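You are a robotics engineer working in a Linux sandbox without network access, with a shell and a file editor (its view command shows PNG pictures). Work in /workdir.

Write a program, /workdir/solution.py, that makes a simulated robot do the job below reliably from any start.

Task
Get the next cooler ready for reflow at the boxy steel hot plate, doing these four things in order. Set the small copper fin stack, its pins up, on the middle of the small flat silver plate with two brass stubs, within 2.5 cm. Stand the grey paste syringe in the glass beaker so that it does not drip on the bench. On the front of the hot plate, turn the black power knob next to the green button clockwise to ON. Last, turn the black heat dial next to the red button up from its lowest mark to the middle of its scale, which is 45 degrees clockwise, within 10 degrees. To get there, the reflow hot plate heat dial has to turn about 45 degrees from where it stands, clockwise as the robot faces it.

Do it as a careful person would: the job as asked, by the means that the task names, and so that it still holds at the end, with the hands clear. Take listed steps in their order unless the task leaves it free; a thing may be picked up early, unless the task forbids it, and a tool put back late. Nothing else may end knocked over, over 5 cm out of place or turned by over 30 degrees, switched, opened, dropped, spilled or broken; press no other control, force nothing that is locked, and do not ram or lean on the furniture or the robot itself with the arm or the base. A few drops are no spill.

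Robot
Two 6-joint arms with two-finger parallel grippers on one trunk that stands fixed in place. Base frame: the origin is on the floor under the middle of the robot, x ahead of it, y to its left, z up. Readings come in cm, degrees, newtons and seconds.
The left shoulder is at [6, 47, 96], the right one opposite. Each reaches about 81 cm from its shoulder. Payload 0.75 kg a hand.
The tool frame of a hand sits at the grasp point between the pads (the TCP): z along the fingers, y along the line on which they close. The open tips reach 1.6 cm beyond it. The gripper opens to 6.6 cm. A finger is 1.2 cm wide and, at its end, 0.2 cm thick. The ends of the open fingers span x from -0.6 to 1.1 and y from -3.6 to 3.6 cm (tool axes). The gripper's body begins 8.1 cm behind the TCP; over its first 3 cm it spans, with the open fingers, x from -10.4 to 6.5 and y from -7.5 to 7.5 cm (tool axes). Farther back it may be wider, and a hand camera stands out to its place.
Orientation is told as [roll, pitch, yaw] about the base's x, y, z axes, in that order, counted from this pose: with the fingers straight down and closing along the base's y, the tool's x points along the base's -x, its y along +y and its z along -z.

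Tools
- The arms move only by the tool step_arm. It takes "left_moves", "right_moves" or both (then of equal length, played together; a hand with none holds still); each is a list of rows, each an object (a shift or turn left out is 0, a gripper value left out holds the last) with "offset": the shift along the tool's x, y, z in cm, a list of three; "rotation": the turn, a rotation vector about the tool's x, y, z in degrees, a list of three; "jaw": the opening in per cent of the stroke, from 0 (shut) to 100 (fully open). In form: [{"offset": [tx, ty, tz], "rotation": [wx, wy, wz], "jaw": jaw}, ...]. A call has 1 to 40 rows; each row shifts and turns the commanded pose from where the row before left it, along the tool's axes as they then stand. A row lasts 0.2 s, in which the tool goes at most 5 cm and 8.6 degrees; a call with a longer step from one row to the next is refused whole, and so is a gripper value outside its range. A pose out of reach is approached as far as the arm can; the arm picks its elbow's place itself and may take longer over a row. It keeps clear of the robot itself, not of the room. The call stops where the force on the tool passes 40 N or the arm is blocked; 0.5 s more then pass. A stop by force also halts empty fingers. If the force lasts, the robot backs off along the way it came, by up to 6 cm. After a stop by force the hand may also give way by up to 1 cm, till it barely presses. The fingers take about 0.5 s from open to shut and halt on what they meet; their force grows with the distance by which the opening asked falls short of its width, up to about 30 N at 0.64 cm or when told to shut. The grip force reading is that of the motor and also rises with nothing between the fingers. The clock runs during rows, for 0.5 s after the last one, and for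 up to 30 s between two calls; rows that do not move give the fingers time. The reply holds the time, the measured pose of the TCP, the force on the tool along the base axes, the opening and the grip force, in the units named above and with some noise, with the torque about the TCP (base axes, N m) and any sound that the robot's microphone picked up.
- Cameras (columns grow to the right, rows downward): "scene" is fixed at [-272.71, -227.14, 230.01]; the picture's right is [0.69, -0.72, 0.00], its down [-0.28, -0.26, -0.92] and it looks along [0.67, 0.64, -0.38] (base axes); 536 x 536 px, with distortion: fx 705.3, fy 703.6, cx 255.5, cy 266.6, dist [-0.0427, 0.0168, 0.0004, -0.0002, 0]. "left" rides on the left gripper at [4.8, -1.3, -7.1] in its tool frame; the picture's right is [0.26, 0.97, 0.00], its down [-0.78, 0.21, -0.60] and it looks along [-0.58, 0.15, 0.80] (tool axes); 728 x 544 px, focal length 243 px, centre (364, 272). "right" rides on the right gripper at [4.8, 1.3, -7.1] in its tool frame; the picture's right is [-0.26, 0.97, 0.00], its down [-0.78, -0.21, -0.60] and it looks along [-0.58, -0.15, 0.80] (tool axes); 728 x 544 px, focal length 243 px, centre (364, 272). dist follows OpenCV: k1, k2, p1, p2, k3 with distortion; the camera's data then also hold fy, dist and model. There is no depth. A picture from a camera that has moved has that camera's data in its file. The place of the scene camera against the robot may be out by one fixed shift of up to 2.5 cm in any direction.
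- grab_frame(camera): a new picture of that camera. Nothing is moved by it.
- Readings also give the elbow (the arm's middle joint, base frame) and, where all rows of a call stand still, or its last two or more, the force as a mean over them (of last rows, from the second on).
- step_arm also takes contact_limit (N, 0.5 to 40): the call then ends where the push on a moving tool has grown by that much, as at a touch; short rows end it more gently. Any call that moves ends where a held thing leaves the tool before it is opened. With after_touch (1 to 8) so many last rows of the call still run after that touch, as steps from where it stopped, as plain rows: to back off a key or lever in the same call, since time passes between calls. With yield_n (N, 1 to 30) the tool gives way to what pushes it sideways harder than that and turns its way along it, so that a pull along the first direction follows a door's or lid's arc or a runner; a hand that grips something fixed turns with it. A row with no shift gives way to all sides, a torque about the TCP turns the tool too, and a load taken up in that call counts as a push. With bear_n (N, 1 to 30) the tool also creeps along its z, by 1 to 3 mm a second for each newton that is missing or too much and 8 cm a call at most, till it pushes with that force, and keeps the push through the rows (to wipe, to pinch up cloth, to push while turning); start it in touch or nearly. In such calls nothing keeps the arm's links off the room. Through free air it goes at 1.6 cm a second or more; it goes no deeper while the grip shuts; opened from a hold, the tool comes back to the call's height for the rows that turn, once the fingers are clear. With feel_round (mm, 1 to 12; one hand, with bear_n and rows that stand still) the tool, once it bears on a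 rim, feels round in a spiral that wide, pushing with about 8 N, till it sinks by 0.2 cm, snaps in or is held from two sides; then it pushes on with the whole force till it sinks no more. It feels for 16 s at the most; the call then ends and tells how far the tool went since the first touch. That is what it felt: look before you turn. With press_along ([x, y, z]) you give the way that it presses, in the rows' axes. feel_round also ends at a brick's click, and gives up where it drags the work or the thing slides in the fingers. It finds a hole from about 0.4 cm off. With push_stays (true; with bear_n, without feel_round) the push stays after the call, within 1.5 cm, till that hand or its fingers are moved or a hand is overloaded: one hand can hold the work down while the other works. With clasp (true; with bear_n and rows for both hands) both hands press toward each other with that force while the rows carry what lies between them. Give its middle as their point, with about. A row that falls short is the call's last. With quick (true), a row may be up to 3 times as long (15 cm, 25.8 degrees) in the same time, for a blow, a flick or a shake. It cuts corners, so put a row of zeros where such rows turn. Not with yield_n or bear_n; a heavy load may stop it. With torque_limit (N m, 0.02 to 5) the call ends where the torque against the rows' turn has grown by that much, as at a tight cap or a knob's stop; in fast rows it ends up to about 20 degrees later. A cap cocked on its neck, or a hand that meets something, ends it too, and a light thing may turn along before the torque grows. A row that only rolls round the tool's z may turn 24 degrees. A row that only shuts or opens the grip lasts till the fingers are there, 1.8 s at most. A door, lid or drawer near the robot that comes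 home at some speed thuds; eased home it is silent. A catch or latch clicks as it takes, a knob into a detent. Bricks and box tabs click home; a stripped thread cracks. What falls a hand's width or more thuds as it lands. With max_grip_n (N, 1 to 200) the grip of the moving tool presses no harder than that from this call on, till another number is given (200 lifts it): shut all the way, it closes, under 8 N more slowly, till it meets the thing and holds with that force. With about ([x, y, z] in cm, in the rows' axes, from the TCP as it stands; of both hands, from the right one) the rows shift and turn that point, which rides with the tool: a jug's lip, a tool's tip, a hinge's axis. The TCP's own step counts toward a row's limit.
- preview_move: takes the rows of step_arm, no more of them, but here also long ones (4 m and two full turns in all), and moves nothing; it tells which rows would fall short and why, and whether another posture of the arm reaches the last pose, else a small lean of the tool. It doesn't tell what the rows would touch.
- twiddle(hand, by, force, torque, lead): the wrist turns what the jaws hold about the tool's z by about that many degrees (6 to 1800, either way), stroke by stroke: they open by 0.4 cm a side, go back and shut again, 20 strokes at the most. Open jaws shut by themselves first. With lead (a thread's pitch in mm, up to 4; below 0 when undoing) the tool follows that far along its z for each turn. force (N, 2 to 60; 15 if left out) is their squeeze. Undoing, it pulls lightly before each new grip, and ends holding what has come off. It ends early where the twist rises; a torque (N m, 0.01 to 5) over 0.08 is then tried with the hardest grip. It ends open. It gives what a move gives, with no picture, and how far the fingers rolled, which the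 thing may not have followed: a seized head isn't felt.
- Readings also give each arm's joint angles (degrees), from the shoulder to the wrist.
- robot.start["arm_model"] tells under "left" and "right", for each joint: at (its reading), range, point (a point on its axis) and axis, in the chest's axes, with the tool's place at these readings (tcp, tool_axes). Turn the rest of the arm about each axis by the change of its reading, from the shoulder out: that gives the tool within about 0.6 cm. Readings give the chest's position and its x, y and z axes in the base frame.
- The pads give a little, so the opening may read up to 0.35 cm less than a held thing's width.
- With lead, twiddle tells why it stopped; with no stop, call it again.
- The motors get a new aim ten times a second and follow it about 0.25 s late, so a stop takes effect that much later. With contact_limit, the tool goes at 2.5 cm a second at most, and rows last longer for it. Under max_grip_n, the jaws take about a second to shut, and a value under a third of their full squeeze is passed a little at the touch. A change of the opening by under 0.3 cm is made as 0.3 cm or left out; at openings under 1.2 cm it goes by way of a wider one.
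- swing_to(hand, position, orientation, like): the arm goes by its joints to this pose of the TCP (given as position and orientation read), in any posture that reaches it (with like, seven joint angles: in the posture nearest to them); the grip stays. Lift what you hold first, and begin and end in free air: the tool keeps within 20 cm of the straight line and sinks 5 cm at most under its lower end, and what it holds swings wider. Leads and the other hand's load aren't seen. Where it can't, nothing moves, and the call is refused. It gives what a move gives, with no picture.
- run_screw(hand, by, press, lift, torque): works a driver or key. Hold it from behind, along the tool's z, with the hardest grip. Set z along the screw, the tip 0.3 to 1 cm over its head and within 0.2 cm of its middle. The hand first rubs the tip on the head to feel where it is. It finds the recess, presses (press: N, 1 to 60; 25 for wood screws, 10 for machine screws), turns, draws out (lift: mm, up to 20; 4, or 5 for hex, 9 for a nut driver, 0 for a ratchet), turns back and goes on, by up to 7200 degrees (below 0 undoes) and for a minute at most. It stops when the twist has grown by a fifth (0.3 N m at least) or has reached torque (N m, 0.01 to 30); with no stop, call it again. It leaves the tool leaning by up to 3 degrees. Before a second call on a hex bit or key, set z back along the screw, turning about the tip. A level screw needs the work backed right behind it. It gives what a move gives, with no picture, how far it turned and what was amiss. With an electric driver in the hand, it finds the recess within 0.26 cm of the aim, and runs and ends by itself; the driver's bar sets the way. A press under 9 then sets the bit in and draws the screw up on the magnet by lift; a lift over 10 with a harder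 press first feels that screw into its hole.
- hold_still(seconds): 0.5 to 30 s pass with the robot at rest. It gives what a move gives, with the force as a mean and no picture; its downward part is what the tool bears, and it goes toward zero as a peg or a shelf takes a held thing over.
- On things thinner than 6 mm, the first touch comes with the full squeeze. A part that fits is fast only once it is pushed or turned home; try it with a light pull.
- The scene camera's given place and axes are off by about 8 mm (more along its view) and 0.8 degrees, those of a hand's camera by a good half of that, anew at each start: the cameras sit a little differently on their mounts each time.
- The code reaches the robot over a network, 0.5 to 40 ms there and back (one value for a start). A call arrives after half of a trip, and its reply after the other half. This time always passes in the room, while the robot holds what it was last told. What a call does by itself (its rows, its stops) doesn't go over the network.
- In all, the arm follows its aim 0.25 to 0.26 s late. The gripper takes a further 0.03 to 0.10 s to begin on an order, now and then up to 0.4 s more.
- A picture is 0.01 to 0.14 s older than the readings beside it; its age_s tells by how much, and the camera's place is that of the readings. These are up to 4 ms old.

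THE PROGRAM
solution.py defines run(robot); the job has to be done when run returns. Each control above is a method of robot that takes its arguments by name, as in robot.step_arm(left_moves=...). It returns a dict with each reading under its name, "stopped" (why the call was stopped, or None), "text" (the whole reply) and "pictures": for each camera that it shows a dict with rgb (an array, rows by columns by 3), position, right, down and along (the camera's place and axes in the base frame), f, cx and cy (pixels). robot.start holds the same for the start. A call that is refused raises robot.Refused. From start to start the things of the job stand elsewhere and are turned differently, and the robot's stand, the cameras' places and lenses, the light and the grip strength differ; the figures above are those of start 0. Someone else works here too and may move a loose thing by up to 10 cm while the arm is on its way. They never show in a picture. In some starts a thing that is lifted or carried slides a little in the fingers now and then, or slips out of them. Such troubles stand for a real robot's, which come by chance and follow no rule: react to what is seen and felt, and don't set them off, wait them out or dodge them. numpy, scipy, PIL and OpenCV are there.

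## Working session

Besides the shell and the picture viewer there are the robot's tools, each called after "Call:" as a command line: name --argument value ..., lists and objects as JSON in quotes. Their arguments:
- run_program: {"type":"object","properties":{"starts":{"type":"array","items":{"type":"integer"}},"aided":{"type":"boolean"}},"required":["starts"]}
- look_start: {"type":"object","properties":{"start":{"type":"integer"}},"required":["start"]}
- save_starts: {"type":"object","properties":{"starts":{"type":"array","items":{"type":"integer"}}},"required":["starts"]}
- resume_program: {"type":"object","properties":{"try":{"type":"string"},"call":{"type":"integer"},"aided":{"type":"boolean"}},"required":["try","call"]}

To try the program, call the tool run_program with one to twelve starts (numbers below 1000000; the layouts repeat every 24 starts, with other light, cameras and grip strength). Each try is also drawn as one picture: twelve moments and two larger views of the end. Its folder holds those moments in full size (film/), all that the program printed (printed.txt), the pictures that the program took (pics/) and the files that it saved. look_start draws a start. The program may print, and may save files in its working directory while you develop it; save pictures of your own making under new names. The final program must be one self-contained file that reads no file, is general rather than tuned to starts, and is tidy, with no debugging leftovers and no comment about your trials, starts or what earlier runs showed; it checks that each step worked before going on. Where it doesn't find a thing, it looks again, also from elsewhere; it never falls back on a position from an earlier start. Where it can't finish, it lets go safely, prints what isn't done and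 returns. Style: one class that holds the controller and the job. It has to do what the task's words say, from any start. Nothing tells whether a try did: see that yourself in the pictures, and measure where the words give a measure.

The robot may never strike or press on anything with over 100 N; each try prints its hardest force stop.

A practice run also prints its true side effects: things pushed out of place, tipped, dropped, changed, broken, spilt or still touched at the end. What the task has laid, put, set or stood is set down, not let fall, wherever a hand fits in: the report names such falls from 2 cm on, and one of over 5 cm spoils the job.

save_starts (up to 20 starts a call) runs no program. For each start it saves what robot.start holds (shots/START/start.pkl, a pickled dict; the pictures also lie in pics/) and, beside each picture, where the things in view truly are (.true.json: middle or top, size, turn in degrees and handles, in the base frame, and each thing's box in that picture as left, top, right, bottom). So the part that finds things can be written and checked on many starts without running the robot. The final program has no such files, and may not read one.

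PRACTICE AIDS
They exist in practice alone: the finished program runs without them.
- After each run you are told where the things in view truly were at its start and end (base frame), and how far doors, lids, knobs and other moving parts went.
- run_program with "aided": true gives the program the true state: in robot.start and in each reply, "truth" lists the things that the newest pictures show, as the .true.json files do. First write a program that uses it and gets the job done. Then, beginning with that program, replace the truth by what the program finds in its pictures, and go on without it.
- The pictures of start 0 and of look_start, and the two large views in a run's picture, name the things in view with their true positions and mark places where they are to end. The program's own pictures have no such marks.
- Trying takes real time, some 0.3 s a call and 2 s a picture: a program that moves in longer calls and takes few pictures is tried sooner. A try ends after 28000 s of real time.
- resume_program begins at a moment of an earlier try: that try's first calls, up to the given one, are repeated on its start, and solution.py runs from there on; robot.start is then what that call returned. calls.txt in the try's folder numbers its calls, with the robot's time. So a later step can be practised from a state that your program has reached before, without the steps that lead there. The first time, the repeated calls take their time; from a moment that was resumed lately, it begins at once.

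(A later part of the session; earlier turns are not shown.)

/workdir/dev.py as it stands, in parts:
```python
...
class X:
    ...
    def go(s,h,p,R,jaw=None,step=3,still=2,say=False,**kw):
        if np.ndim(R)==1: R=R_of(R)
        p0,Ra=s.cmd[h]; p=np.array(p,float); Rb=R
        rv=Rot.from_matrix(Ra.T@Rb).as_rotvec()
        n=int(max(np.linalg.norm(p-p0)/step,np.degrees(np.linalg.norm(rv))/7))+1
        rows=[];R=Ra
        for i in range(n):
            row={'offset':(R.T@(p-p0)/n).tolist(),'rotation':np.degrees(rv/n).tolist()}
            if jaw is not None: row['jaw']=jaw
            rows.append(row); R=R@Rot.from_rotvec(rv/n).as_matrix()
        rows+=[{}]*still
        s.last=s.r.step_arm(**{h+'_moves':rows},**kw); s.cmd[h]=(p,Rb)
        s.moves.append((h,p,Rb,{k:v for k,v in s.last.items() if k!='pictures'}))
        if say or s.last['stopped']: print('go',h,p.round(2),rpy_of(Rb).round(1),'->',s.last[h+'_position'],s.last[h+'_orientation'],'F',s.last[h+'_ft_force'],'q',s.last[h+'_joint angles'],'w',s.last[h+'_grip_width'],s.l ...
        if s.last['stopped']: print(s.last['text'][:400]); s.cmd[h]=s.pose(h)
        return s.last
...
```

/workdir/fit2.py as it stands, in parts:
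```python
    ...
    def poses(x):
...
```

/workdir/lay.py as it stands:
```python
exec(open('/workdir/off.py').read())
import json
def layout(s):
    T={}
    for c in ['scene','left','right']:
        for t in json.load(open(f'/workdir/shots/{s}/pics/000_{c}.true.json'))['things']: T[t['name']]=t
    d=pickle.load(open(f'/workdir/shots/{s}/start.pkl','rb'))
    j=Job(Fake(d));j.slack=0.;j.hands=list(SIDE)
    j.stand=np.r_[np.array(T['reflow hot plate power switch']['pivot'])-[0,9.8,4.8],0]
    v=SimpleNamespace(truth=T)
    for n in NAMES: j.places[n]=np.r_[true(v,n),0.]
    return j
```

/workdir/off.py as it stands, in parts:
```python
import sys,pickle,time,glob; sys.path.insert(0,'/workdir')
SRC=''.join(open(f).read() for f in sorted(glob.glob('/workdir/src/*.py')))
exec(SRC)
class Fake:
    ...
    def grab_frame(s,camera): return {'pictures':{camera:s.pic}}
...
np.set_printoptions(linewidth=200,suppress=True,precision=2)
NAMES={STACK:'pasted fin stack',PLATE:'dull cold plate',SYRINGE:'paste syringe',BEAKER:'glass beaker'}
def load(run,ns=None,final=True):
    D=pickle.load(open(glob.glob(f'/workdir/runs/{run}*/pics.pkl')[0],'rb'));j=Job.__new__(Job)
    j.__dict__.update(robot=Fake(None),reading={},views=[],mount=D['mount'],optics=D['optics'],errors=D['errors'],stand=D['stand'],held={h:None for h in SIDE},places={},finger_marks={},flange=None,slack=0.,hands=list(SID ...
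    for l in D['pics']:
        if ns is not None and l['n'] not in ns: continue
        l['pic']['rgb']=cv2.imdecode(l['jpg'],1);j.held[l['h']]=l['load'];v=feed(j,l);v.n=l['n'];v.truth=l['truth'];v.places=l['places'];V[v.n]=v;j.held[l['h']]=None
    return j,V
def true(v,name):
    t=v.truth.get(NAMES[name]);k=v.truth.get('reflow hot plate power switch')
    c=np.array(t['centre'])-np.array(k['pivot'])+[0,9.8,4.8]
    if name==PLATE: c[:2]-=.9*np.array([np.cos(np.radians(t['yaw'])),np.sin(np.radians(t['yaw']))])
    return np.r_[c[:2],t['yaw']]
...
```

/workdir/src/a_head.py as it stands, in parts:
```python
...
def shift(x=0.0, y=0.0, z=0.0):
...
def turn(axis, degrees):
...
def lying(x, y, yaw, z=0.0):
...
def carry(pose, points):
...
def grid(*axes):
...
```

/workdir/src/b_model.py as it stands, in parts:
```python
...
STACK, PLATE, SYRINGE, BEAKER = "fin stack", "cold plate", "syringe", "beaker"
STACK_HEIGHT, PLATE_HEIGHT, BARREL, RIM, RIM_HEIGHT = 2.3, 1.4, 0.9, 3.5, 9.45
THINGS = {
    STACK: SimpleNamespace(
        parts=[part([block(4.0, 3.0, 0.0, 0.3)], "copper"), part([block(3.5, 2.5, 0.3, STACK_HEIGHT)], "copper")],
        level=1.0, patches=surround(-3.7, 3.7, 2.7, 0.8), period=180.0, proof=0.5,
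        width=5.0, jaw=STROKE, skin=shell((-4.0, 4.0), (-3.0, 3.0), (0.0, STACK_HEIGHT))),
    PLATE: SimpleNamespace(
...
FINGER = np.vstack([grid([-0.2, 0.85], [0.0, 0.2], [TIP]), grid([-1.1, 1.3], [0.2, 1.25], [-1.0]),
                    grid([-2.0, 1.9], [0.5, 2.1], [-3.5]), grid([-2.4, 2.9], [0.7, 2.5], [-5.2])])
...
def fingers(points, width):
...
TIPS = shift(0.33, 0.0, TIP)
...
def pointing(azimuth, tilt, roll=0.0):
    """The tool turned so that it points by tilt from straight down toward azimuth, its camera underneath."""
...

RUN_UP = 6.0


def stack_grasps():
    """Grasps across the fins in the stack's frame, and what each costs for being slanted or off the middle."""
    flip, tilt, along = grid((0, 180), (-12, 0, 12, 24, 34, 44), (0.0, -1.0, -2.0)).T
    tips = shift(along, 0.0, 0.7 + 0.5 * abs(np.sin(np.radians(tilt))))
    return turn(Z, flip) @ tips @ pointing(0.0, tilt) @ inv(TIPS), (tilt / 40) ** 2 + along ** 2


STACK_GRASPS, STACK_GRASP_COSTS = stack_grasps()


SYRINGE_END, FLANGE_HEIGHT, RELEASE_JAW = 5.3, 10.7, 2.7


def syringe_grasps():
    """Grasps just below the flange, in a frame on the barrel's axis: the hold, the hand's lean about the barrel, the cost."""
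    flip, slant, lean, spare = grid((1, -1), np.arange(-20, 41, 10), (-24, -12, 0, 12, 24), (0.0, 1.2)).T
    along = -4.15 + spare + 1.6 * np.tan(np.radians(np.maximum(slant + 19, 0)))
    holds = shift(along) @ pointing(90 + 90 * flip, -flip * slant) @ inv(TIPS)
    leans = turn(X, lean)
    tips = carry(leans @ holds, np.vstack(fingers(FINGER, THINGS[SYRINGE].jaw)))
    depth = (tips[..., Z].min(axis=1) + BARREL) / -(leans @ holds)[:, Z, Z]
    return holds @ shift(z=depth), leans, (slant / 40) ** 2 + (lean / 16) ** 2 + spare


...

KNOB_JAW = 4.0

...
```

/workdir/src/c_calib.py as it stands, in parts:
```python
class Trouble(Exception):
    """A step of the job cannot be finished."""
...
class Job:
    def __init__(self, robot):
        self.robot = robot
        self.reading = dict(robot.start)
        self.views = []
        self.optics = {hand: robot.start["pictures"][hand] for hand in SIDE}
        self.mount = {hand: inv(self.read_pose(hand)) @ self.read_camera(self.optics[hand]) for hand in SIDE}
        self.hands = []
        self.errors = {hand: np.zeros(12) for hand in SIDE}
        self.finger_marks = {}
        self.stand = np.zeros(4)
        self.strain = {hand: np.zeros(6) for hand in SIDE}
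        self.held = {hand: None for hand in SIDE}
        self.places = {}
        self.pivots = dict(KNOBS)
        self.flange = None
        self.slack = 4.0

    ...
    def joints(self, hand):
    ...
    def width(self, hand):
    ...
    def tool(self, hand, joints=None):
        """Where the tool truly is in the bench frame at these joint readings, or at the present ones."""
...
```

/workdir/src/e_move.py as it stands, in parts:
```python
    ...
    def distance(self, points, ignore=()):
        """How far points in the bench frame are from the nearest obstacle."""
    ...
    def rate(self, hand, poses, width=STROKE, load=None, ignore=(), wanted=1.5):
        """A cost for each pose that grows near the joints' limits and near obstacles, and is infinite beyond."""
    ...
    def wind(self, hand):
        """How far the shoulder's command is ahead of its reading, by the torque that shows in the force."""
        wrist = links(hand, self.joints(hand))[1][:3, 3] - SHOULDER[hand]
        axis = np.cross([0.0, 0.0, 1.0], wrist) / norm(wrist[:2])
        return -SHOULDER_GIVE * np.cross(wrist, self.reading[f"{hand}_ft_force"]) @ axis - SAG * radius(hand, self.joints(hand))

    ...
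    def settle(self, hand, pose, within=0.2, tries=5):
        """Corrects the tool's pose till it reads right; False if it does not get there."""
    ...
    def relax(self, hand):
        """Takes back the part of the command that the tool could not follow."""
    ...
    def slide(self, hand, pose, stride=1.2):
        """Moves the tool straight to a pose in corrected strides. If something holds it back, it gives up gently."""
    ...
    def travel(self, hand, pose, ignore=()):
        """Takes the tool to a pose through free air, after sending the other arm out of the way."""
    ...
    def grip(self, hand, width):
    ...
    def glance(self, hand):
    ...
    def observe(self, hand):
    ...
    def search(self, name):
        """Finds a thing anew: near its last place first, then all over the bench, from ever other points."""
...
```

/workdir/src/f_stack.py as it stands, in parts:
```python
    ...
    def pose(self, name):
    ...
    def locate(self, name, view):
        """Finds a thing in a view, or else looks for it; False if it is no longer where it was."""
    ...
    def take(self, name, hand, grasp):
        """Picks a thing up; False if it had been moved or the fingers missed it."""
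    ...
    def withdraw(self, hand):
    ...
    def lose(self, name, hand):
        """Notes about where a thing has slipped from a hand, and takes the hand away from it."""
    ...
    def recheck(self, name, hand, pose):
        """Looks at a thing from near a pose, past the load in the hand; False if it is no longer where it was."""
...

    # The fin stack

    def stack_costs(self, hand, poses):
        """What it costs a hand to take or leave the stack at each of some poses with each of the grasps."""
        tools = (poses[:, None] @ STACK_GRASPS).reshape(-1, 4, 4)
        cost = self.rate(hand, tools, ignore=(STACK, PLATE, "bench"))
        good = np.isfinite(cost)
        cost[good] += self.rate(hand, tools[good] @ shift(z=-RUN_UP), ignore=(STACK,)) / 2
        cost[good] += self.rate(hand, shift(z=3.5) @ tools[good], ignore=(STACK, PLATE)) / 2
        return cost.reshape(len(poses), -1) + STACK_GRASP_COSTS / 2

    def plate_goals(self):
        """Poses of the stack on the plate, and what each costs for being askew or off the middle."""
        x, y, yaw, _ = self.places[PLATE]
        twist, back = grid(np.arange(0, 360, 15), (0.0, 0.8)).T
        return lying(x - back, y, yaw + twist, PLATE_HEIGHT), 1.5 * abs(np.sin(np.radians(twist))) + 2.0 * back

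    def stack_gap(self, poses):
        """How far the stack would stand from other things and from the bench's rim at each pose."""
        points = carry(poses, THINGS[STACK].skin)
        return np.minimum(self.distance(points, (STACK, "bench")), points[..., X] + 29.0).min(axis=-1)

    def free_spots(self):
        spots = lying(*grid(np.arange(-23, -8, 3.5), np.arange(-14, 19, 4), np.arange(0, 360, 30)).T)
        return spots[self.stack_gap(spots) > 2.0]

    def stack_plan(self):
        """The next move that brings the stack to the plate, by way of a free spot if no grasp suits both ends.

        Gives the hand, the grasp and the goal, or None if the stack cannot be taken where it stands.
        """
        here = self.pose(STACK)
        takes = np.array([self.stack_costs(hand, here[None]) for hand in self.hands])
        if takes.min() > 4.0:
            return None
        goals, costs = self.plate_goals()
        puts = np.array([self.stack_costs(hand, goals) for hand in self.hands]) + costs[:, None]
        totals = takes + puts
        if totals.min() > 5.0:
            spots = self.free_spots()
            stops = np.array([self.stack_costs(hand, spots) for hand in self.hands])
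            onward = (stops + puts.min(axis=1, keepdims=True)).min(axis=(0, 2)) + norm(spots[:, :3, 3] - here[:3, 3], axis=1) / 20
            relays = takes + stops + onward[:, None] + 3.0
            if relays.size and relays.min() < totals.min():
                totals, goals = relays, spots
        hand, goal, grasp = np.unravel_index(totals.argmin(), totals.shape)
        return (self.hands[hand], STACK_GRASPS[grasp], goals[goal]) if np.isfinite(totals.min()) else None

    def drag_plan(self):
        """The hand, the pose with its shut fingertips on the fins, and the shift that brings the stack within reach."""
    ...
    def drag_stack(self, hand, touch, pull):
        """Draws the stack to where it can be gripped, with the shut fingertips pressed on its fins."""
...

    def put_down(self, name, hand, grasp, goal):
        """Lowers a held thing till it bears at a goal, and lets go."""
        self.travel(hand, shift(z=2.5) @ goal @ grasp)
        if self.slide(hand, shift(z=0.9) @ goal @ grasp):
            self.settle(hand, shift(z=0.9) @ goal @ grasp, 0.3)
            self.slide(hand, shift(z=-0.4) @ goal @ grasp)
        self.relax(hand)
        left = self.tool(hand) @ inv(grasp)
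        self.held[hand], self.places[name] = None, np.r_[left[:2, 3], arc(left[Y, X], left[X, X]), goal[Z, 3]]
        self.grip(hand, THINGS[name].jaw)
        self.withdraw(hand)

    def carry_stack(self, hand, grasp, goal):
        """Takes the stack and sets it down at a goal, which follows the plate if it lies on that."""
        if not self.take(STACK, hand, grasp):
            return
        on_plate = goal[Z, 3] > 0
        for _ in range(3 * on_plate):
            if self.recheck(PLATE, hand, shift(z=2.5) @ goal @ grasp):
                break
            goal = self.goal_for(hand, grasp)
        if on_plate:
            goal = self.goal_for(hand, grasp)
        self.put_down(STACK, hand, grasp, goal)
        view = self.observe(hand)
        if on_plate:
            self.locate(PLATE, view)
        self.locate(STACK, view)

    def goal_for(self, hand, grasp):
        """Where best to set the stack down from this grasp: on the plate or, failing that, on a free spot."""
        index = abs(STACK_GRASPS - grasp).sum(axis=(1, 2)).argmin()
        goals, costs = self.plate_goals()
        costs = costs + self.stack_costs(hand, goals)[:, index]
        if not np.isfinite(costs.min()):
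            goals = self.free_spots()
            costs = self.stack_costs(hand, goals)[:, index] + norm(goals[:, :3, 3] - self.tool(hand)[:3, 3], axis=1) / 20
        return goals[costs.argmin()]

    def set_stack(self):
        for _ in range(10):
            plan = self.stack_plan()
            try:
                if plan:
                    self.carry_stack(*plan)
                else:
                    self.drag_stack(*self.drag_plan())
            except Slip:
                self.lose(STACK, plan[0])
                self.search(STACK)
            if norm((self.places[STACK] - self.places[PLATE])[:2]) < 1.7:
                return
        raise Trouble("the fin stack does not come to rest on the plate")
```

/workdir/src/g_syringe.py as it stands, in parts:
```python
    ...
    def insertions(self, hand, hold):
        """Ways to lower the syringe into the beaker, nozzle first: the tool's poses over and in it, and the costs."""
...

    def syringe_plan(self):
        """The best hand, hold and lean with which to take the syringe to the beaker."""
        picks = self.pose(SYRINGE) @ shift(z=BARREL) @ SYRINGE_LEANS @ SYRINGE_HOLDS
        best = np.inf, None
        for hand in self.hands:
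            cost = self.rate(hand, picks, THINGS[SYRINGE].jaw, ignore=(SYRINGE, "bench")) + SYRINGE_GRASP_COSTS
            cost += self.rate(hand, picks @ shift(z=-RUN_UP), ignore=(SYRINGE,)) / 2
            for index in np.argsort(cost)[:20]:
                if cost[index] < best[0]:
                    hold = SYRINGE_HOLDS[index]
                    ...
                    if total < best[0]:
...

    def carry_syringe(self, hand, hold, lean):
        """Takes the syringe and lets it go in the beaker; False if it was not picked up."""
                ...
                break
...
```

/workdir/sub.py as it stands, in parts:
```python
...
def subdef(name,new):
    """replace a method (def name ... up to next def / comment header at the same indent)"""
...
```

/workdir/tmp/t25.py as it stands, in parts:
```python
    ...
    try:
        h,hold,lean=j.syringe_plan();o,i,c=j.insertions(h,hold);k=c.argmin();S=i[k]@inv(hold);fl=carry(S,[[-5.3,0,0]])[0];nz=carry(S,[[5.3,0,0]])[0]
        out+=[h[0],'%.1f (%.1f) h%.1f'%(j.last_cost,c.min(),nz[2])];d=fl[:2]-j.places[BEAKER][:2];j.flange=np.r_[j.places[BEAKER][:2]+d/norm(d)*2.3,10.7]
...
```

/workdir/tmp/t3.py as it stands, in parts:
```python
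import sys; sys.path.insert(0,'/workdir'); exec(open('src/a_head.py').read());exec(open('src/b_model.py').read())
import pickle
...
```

```bash
cd /workdir; python - <<'E'
from sub import *
import re
s=open('src/b_model.py').read() if 'def stack_grasps' in open('src/b_model.py').read() else None
assert s
a=s.index('RUN_UP = 6.0');b=s.index('KNOB_JAW = 4.0')
s=s[:a]+'''RUN_UP = 6.0
SYRINGE_END, FLANGE_HEIGHT, RELEASE_JAW = 5.3, 10.7, 2.7


def stack_grasps():
    """Grasps across the fins in the stack's frame, and what each costs for being slanted or off the middle."""
    flip, tilt, along = grid((0, 180), (-12, 0, 12, 24, 34, 44), (0.0, -1.0, -2.0)).T
    tips = shift(along, 0.0, 0.7 + 0.5 * abs(np.sin(np.radians(tilt))))
    return SimpleNamespace(poses=turn(Z, flip) @ tips @ pointing(0.0, tilt) @ inv(TIPS), costs=((tilt / 40) ** 2 + along ** 2) / 2)


def syringe_grasps():
    """Grasps across the barrel, best just below the flange. Each is a hold that leans about the barrel's axis."""
    flip, slant, spare, lean = grid((1, -1), np.arange(-20, 41, 10), (0.0, 1.2, 3.2, 5.2), SYRINGE_LEANS).T
    along = np.minimum(-4.15 + spare + 1.6 * np.tan(np.radians(np.maximum(slant + 19, 0))), 2.2)
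    holds = shift(along) @ pointing(90 + 90 * flip, -flip * slant) @ inv(TIPS)
    leaning = turn(X, lean) @ holds
    tips = carry(leaning, np.vstack(fingers(FINGER, THINGS[SYRINGE].jaw)))
    depths = shift(z=(tips[..., Z].min(axis=1) + BARREL) / -leaning[:, Z, Z])
    return SimpleNamespace(poses=shift(z=BARREL) @ leaning @ depths, holds=holds @ depths, near_flange=spare < 2.0,
                           costs=(slant / 40) ** 2 + (lean / 16) ** 2 + np.minimum(spare, 1.0))


SYRINGE_LEANS = (0, -12, 12, -22, 22, -30, 30)
GRASPS = {STACK: stack_grasps(), SYRINGE: syringe_grasps()}
'''+s[b:]
open('src/b_model.py','w').write(s)

s=open('src/f_stack.py').read()
def cut(s,name):
    m=re.search(r'^    def %s\(.*?(?=^    def |^    # |\Z)'%name,s,re.S|re.M);return s[:m.start()]+s[m.end():]
for n in('stack_costs','stack_gap','free_spots','stack_plan','put_down','carry_stack','goal_for','set_stack','plate_goals'): s=cut(s,n)
s=s.replace('''    # The fin stack
''','''    def put_down(self, name, hand, grasp, goal):
        """Lowers a held thing till it bears at a goal, lets go, and looks at it."""
        self.travel(hand, shift(z=2.5) @ goal @ grasp)
        if self.slide(hand, shift(z=0.9) @ goal @ grasp):
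            self.settle(hand, shift(z=0.9) @ goal @ grasp, 0.3)
            self.slide(hand, shift(z=-0.4) @ goal @ grasp)
        self.relax(hand)
        left = self.tool(hand) @ inv(grasp)
        self.held[hand], self.places[name] = None, np.r_[left[:2, 3], arc(left[Y, X], left[X, X]), goal[Z, 3]]
        self.grip(hand, THINGS[name].jaw)
        self.withdraw(hand)
        view = self.observe(hand)
        if goal[Z, 3] > 0:
            self.locate(PLATE, view)
        self.locate(name, view)

    # Choosing grasps

    def grasp_costs(self, name, hand, poses, some=slice(None)):
        """What it costs a hand to take or leave a thing at each of some poses with each of some grasps."""
        tools = (poses[:, None] @ GRASPS[name].poses[some]).reshape(-1, 4, 4)
        jaw, beneath = THINGS[name].jaw, (name, PLATE) if name == STACK else (name,)
        cost = self.rate(hand, tools, jaw, ignore=(*beneath, "bench"))
        good = np.isfinite(cost)
        cost[good] += self.rate(hand, tools[good] @ shift(z=-RUN_UP), ignore=(name,)) / 2
        cost[good] += self.rate(hand, shift(z=3.5) @ tools[good], jaw, ignore=beneath) / 2
        return cost.reshape(len(poses), -1) + GRASPS[name].costs[some]

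    def gap(self, name, poses):
        """How far a thing would stand from other things and from the bench's rim at each pose."""
        points = carry(poses, THINGS[name].skin)
        return np.minimum(self.distance(points, (name, "bench")), points[..., X] + 29.0).min(axis=-1)

    def free_spots(self, name, near):
        """Poses on the bench where a thing may be laid, and what each costs for being far from a pose."""
        spots = lying(*grid(np.arange(-23, -8, 3.5), np.arange(-14, 19, 4), np.arange(0, 360, 30)).T)
        spots = spots[self.gap(name, spots) > 2.0]
        return spots, norm(spots[:, :3, 3] - near[:3, 3], axis=1) / 20

    def spot_for(self, name, hand, index):
        """The best free spot for a thing that a hand holds with some grasp."""
        spots, costs = self.free_spots(name, self.tool(hand))
        return spots[np.argmin(costs + self.grasp_costs(name, hand, spots, [index])[:, 0])]

    def carry_plan(self, name, takes, finishes, fair):
        """Chooses a hand and a grasp from what each costs now and at the goal.

        Where none is fair at both ends, also gives a free spot on which to lay the thing and grip it anew.
        """
        cost, *plan = min((np.min(takes[hand] + finishes[hand]), hand, np.argmin(takes[hand] + finishes[hand]), None)
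                          for hand in self.hands)
        spots, detours = self.free_spots(name, self.pose(name))
        if cost > fair and len(spots):
            onward = []
            for hand in self.hands:
                some = np.argsort(finishes[hand] + GRASPS[name].costs)[:20]
                onward.append((self.grasp_costs(name, hand, spots, some) + finishes[hand][some]).min(axis=1))
            for hand in self.hands:
                some = np.argsort(takes[hand])[:10]
                relays = takes[hand][some] + self.grasp_costs(name, hand, spots, some) - GRASPS[name].costs[some]
                relays += (np.min(onward, axis=0) + detours + 3.0)[:, None]
                if relays.min() < cost:
                    spot, index = np.unravel_index(relays.argmin(), relays.shape)
                    cost, plan = relays.min(), (hand, some[index], spots[spot])
        self.last_cost = cost
        if not np.isfinite(cost):
            raise Trouble(f"the {name} cannot be brought to its place")
        return plan

    # The fin stack

    def plate_costs(self, hand):
        """Poses of the stack on the plate, and what each costs with each grasp, more if askew or off the middle."""
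        x, y, yaw, _ = self.places[PLATE]
        twist, back = grid(np.arange(0, 360, 15), (0.0, 0.8)).T
        goals = lying(x - back, y, yaw + twist, PLATE_HEIGHT)
        return goals, self.grasp_costs(STACK, hand, goals) + (1.5 * abs(np.sin(np.radians(twist))) + 2.0 * back)[:, None]

    def plate_goal(self, hand, index):
        goals, costs = self.plate_costs(hand)
        return goals[costs[:, index].argmin()] if np.isfinite(costs[:, index].min()) else self.spot_for(STACK, hand, index)
''')
s=s.replace('self.stack_gap(','self.gap(STACK, ').replace('self.stack_costs(','self.grasp_costs(STACK, ')
s=s.rstrip('\n')+'''

    def carry_stack(self, hand, index, goal):
        """Takes the stack and sets it down at a goal, or else on the plate."""
        grasp = GRASPS[STACK].poses[index]
        if not self.take(STACK, hand, grasp):
            return
        if goal is None:
            for _ in range(3):
                if self.recheck(PLATE, hand, shift(z=2.5) @ self.plate_goal(hand, index) @ grasp):
                    break
            goal = self.plate_goal(hand, index)
        self.put_down(STACK, hand, grasp, goal)

    def set_stack(self):
        for _ in range(10):
            takes = {hand: self.grasp_costs(STACK, hand, self.pose(STACK)[None])[0] for hand in self.hands}
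            if min(costs.min() for costs in takes.values()) > 4.0:
                self.drag_stack(*self.drag_plan())
                continue
            finishes = {hand: self.plate_costs(hand)[1].min(axis=0) for hand in self.hands}
            hand, index, spot = self.carry_plan(STACK, takes, finishes, 5.0)
            try:
                self.carry_stack(hand, index, spot)
            except Slip:
                self.lose(STACK, hand)
                self.search(STACK)
            if norm((self.places[STACK] - self.places[PLATE])[:2]) < 1.7:
                return
        raise Trouble("the fin stack does not come to rest on the plate")
'''
open('src/f_stack.py','w').write(s)
subdef('syringe_plan','''
    def syringe_plan(self):
        grasps, count = GRASPS[SYRINGE], len(SYRINGE_LEANS)
        takes = {hand: self.grasp_costs(SYRINGE, hand, self.pose(SYRINGE)[None])[0] for hand in self.hands}
        finishes = {hand: np.repeat([self.insertions(hand, hold)[2].min() if fit else np.inf
                                     for hold, fit in zip(grasps.holds[::count], grasps.near_flange[::count])], count)
                    for hand in self.hands}
        return self.carry_plan(SYRINGE, takes, finishes, 7.0)
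''')
subdef('carry_syringe','''
    def carry_syringe(self, hand, index, spot):
        """Takes the syringe to a spot, or else to the beaker; True if it was let go in there."""
        grasp, hold = GRASPS[SYRINGE].poses[index], GRASPS[SYRINGE].holds[index]
        if not self.take(SYRINGE, hand, grasp):
            return False
        if spot is not None:
            self.put_down(SYRINGE, hand, grasp, spot)
            return False
        for _ in range(3):
            over, inside, cost = self.insertions(hand, hold)
            if self.recheck(BEAKER, hand, over[cost.argmin()]):
                break
        over, inside, _ = (values[cost.argmin()] for values in self.insertions(hand, hold))
        self.travel(hand, over)
        self.settle(hand, over, 0.3)
        self.glance(hand)
        self.slide(hand, inside)
        self.held[hand] = None
        self.grip(hand, RELEASE_JAW)
        self.withdraw(hand)
        return True
''')
E
cat > tmp/t26.py <<'E'
exec(open('/workdir/lay.py').read())
G=grid((1, -1), np.arange(-20, 41, 10), (0.0, 1.2, 3.2, 5.2), SYRINGE_LEANS)
for s in map(int,sys.argv[1:]):
    j=layout(s);t=time.time();out=[]
    for k in range(4):
        takes={h:j.grasp_costs(STACK,h,j.pose(STACK)[None])[0] for h in j.hands}
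        if min(c.min() for c in takes.values())>4:
            h,touch,pull=j.drag_plan();j.places[STACK][:2]+=pull[:2,3];out.append('drag');continue
        h,i,spot=j.carry_plan(STACK,takes,{h:j.plate_costs(h)[1].min(axis=0) for h in j.hands},5.)
        out.append('%s %.1f'%(h[0],j.last_cost))
        if spot is None: break
        j.places[STACK]=np.r_[spot[:2,3],arc(spot[1,0],spot[0,0]),0]
    j.places[STACK]=j.places[PLATE]+[0,0,0,1.4];out.append('|')
    for k in range(3):
        try: h,i,spot=j.syringe_plan()
        except Trouble as e: out.append(str(e));break
        out.append('%s %s %.1f'%(h[0],G[i],j.last_cost))
        if spot is None: break
        j.places[SYRINGE]=np.r_[spot[:2,3],arc(spot[1,0],spot[0,0]),0];out.append(j.places[SYRINGE])
    print(s,*out,'%.0f s'%(time.time()-t),flush=True)
E
(python tmp/t26.py $(seq 0 11) > tmp/o1 &  python tmp/t26.py $(seq 12 23) > tmp/o2; wait); cat tmp/o1 tmp/o2 | sed -E 's/ +/ /g; s/\[ /[/g'
```

```text
0 drag r 5.5 l 0.9 | r [1. -10. 0. -22.] 6.2 13 s
1 drag l 0.8 | r [1. 20. 0. -22.] 4.3 13 s
2 r 6.6 r 1.2 | r [1. 20. 0. 0.] 2.3 18 s
3 l 1.0 | l [1. -10. 0. 0.] 3.5 11 s
4 drag l 0.1 | l [1. 20. 0. 0.] 3.0 16 s
5 l 2.0 | l [1. 20. 0. 0.] 2.3 11 s
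6 l 0.7 | r [1. -10. 0. 12.] 4.5 9 s
7 r 3.0 | r [1. 20. 0. 0.] 2.5 9 s
8 l 0.4 | l [-1. 10. 0. 0.] 3.3 9 s
9 l 2.2 | l [1. 10. 0. 0.] 2.6 12 s
10 l 0.7 | r [1. 20. 0. 0.] 2.5 7 s
11 r 2.1 | r [1. 10. 0. 0.] 2.3 11 s
12 r 2.5 | r [1. 20. 0. 12.] 2.9 7 s
13 l 0.6 | l [1. 10. 0. 0.] 2.8 12 s
14 drag l 1.3 | r [1. 10. 0. 12.] 2.9 18 s
15 drag l 1.4 | r [1. -10. 0. 30.] 9.3 16 s
16 l 0.6 | r [1. 10. 0. 0.] 2.3 10 s
17 r 2.3 | r [-1. 10. 0. -12.] 4.4 10 s
18 drag l 0.4 | r [1. 0. 0. -12.] 3.2 15 s
19 drag r 9.7 | r [1. -10. 0. 0.] 3.9 15 s
20 l 4.2 | l [-1. 10. 0. 0.] 3.6 8 s
21 drag r 2.8 | r [1. -10. 0. 0.] 3.5 14 s
22 l 0.4 | l [1. 10. 0. 0.] 2.3 11 s
23 r 6.2 l 1.5 | r [1. 20. 0. 0.] 2.7 18 s
```

```bash
cd /workdir; cat > devjob.py <<'E'
import sys,pickle,time,glob,os,traceback
exec(''.join(open(f).read() for f in sorted(glob.glob('/workdir/src/*.py'))))
np.set_printoptions(linewidth=200,suppress=True,precision=2)
NAMES={STACK:'pasted fin stack',PLATE:'dull cold plate',SYRINGE:'paste syringe',BEAKER:'glass beaker'}
def fmt(a):
    if isinstance(a,np.ndarray): return str(a.round(1)) if a.ndim<2 else 'P'+str(a[:3,3].round(1))
    return '%.1f'%a if isinstance(a,float) else str(a)
class Dev(Job):
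    watch=STACK
    def drive(s,hand,path,pace,**k):
        ok=super().drive(hand,path,pace,**k);s.log('   off',(s.tool(hand)-s.tool(hand,path[-1]))[:3,3],'dq',(s.joints(hand)-path[-1]).round(1));return ok
    def __init__(s,robot,state=None):
        s.f=open('log.txt','w');s.steps=[];s.pics=[];s.truth={};s.n=0;s.t0=time.time();s.was={};s.carrying=None;s.drift=0
        if state:
            s.__dict__.update(pickle.load(open(state,'rb')));s.robot=robot;s.reading.update(robot.start);s.views=[SimpleNamespace(**v) for v in s.views]
        else: super().__init__(robot)
        s.eat(robot.start)
    def eat(s,r):
        for t in r.get('truth') or []: s.truth[t['name']]=t
    def log(s,*a): print(s.n,*a,file=s.f,flush=True)
    def say(s,*a): s.log('##',*a);print(s.n,*a)
    def centre(s,name):
        t=s.truth.get(NAMES[name]);k=s.truth.get('reflow hot plate power switch')
        return np.array(t['centre'])-np.array(k['pivot'])+[0,9.8,4.8] if t and k else np.full(3,np.nan)
    def true(s,name):
        if name in KNOBS: return s.truth.get('reflow hot plate '+('power switch' if name[0]=='p' else name),{}).get('now')
        t=s.truth.get(NAMES[name]);c=s.centre(name)
        if not t: return c
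        if name==PLATE: c[:2]-=.9*np.array([np.cos(np.radians(t['yaw'])),np.sin(np.radians(t['yaw']))])
        return np.r_[c[:2],t['yaw']] if name in(PLATE,BEAKER) else np.r_[c,t['yaw'],t.get('tilt',0)]
    def step(s,hand,rows):
        try: return super().step(hand,rows)
        finally:
            ok=not s.reading['stopped'];s.n+=1;s.eat(s.reading);T=s.tool(hand);extra=[]
            if s.held[hand] is not None:
                sk=THINGS[s.watch].skin;c=(sk.min(0)+sk.max(0))/2;A=np.linalg.lstsq(np.c_[sk,np.ones(len(sk))],s.held[hand],rcond=None)[0]
                d=carry(inv(T),[s.centre(s.watch)])[0]-np.r_[c,1]@A;extra=['inhand',d]
                if s.carrying is not None and norm(d-s.carrying)>.45: s.say('in-hand jump',s.watch,fmt(s.carrying),fmt(d),'z %.1f'%T[2,3])
                s.carrying=d
            else: s.carrying=None
            s.log(hand,len(rows),'p',T[:3,3],'z',T[:3,2],'q',s.joints(hand).round(1),'F',s.reading[hand+'_ft_force'],'M',s.reading[hand+'_torque'][0],'w',s.width(hand),s.reading[hand+'_finger_force'],'t',s.reading['clock'],'' if ok else s.reading['stopped'],'S',s.true(s.watch),*extra,*[l for l in s.reading['text'].split('\n') if any(w in l.lower() for w in('sound','click','thud','microphone'))])
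            if not ok: s.say('STOP',s.reading['stopped'][:50],fmt(T))
            for n in NAMES:
                c=s.centre(n)
                if n in s.was and norm(c-s.was[n])>(2.5 if n==s.watch else .25) and not(n==s.watch and s.held[hand] is not None): s.say('moved',n,fmt(s.was[n]),fmt(c),'hand',fmt(T))
                s.was[n]=c
    def snap(s,hand):
        rb=s.robot;r=rb.grab_frame(camera=hand);s.n+=1;s.eat(r)
        s.robot=SimpleNamespace(grab_frame=lambda camera:r);v=super().snap(hand);s.robot=rb;v.n=s.n
        s.pics.append(dict(n=s.n,h=hand,pic={k:x for k,x in r['pictures'][hand].items() if k!='rgb'},jpg=cv2.imencode('.jpg',np.asarray(r['pictures'][hand]['rgb']),[1,97])[1],read={k:x for k,x in s.reading.items() if k not in('pictures','truth')},truth=dict(s.truth),load=s.held[hand],errors={h:e.copy() for h,e in s.errors.items()},stand=s.stand.copy(),places={k:p.copy() for k,p in s.places.items()}))
        s.log('snap',hand);return v
    def find(s,name,views):
        p=super().find(name,views);t=s.true(name)
        s.log('find',name,[v.n for v in views][-3:],p,'true',t,[round(float(x[0]),2) for x in s.last_fits])
        if p is None or norm(p[:2]-t[:2])>.8: s.say('find',name,len(views),fmt(p),'true',fmt(t),'%.2f'%max(x[0] for x in s.last_fits))
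        return p
    def find_pointer(s,name,view):
        a=super().find_pointer(name,view);(s.say if a is None or s.true(name) is not None and abs(a-s.true(name))>2.5 else s.log)('pointer',fmt(a),'true',s.true(name),*map(fmt,s.last_pointer));return a
    def find_flange(s,views):
        a=super().find_flange(views);s.say('flange',fmt(a),'%.2f'%s.last_contrast,'true',fmt(s.true(SYRINGE)));return a
    def route(s,hand,goal,ignore=()):
        r=super().route(hand,goal,ignore);(s.say if r[1]>1.2 else s.log)('route',len(r[0]),'short',round(r[1],2));return r
    def carry_plan(s,name,*a):
        p=super().carry_plan(name,*a);s.say('plan',name,*map(fmt,p),fmt(s.last_cost));return p
    def drag_stack(s,*a): s.say('drag',a[0],fmt(a[2]));super().drag_stack(*a)
    def stroke(s,name,hand,hold,a,b):
        c=s.last_cost;super().stroke(name,hand,hold,a,b);s.say('stroke',name,hand,'%.0f-%.0f cost %.1f ->'%(a,b,c),s.true(name))
    def lose(s,name,hand): s.say('SLIP',name,fmt(s.tool(hand)));super().lose(name,hand);s.say('fell to',fmt(s.true(name)))
    def slide(s,hand,pose,*a):
        ok=super().slide(hand,pose,*a)
        if not ok: s.log('slide short',fmt(s.tool(hand)),fmt(pose))
        return ok
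    def set_stack(s): s.watch=STACK;s.state('stack.pkl');super().set_stack();s.say('stack off by %.1f'%norm(s.true(STACK)[:2]-s.true(PLATE)[:2]))
    def stand_syringe(s): s.watch=SYRINGE;s.state('syringe.pkl');super().stand_syringe()
    def turn_knob(s,name,*a,**k): s.watch=name;s.state(name.split()[0]+'.pkl');super().turn_knob(name,*a,**k)
    def state(s,name):
        d={k:v for k,v in s.__dict__.items() if k not in('robot','f','pics','t0','steps')};d['reading']={k:v for k,v in s.reading.items() if k!='pictures'}
        d['views']=[{k:getattr(v,k) for k in('hand','joints','marks','n')} for v in s.views]
        pickle.dump(d,open(name,'wb'));s.log('## state',name)
    def save(s):
        pickle.dump(dict(pics=s.pics,mount=s.mount,optics=s.optics,errors=s.errors,stand=s.stand),open('pics.pkl','wb'));s.say('real %.0f s, cpu %.0f, clock %.0f'%(time.time()-s.t0,time.process_time(),s.reading['clock']))
E
cat > solution.py <<'E'
exec(open('/workdir/devjob.py').read())
def run(robot):
    j=Dev(robot)
    try: j.run()
    finally: j.save()
E
cp solution.py tmp/sol_full.py; python -c "exec(open('devjob.py').read())"; df -h /workdir | tail -1; du -sh runs
```

```text
/dev/vda        252G  2.4G   79G   3% /
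863M	runs
```

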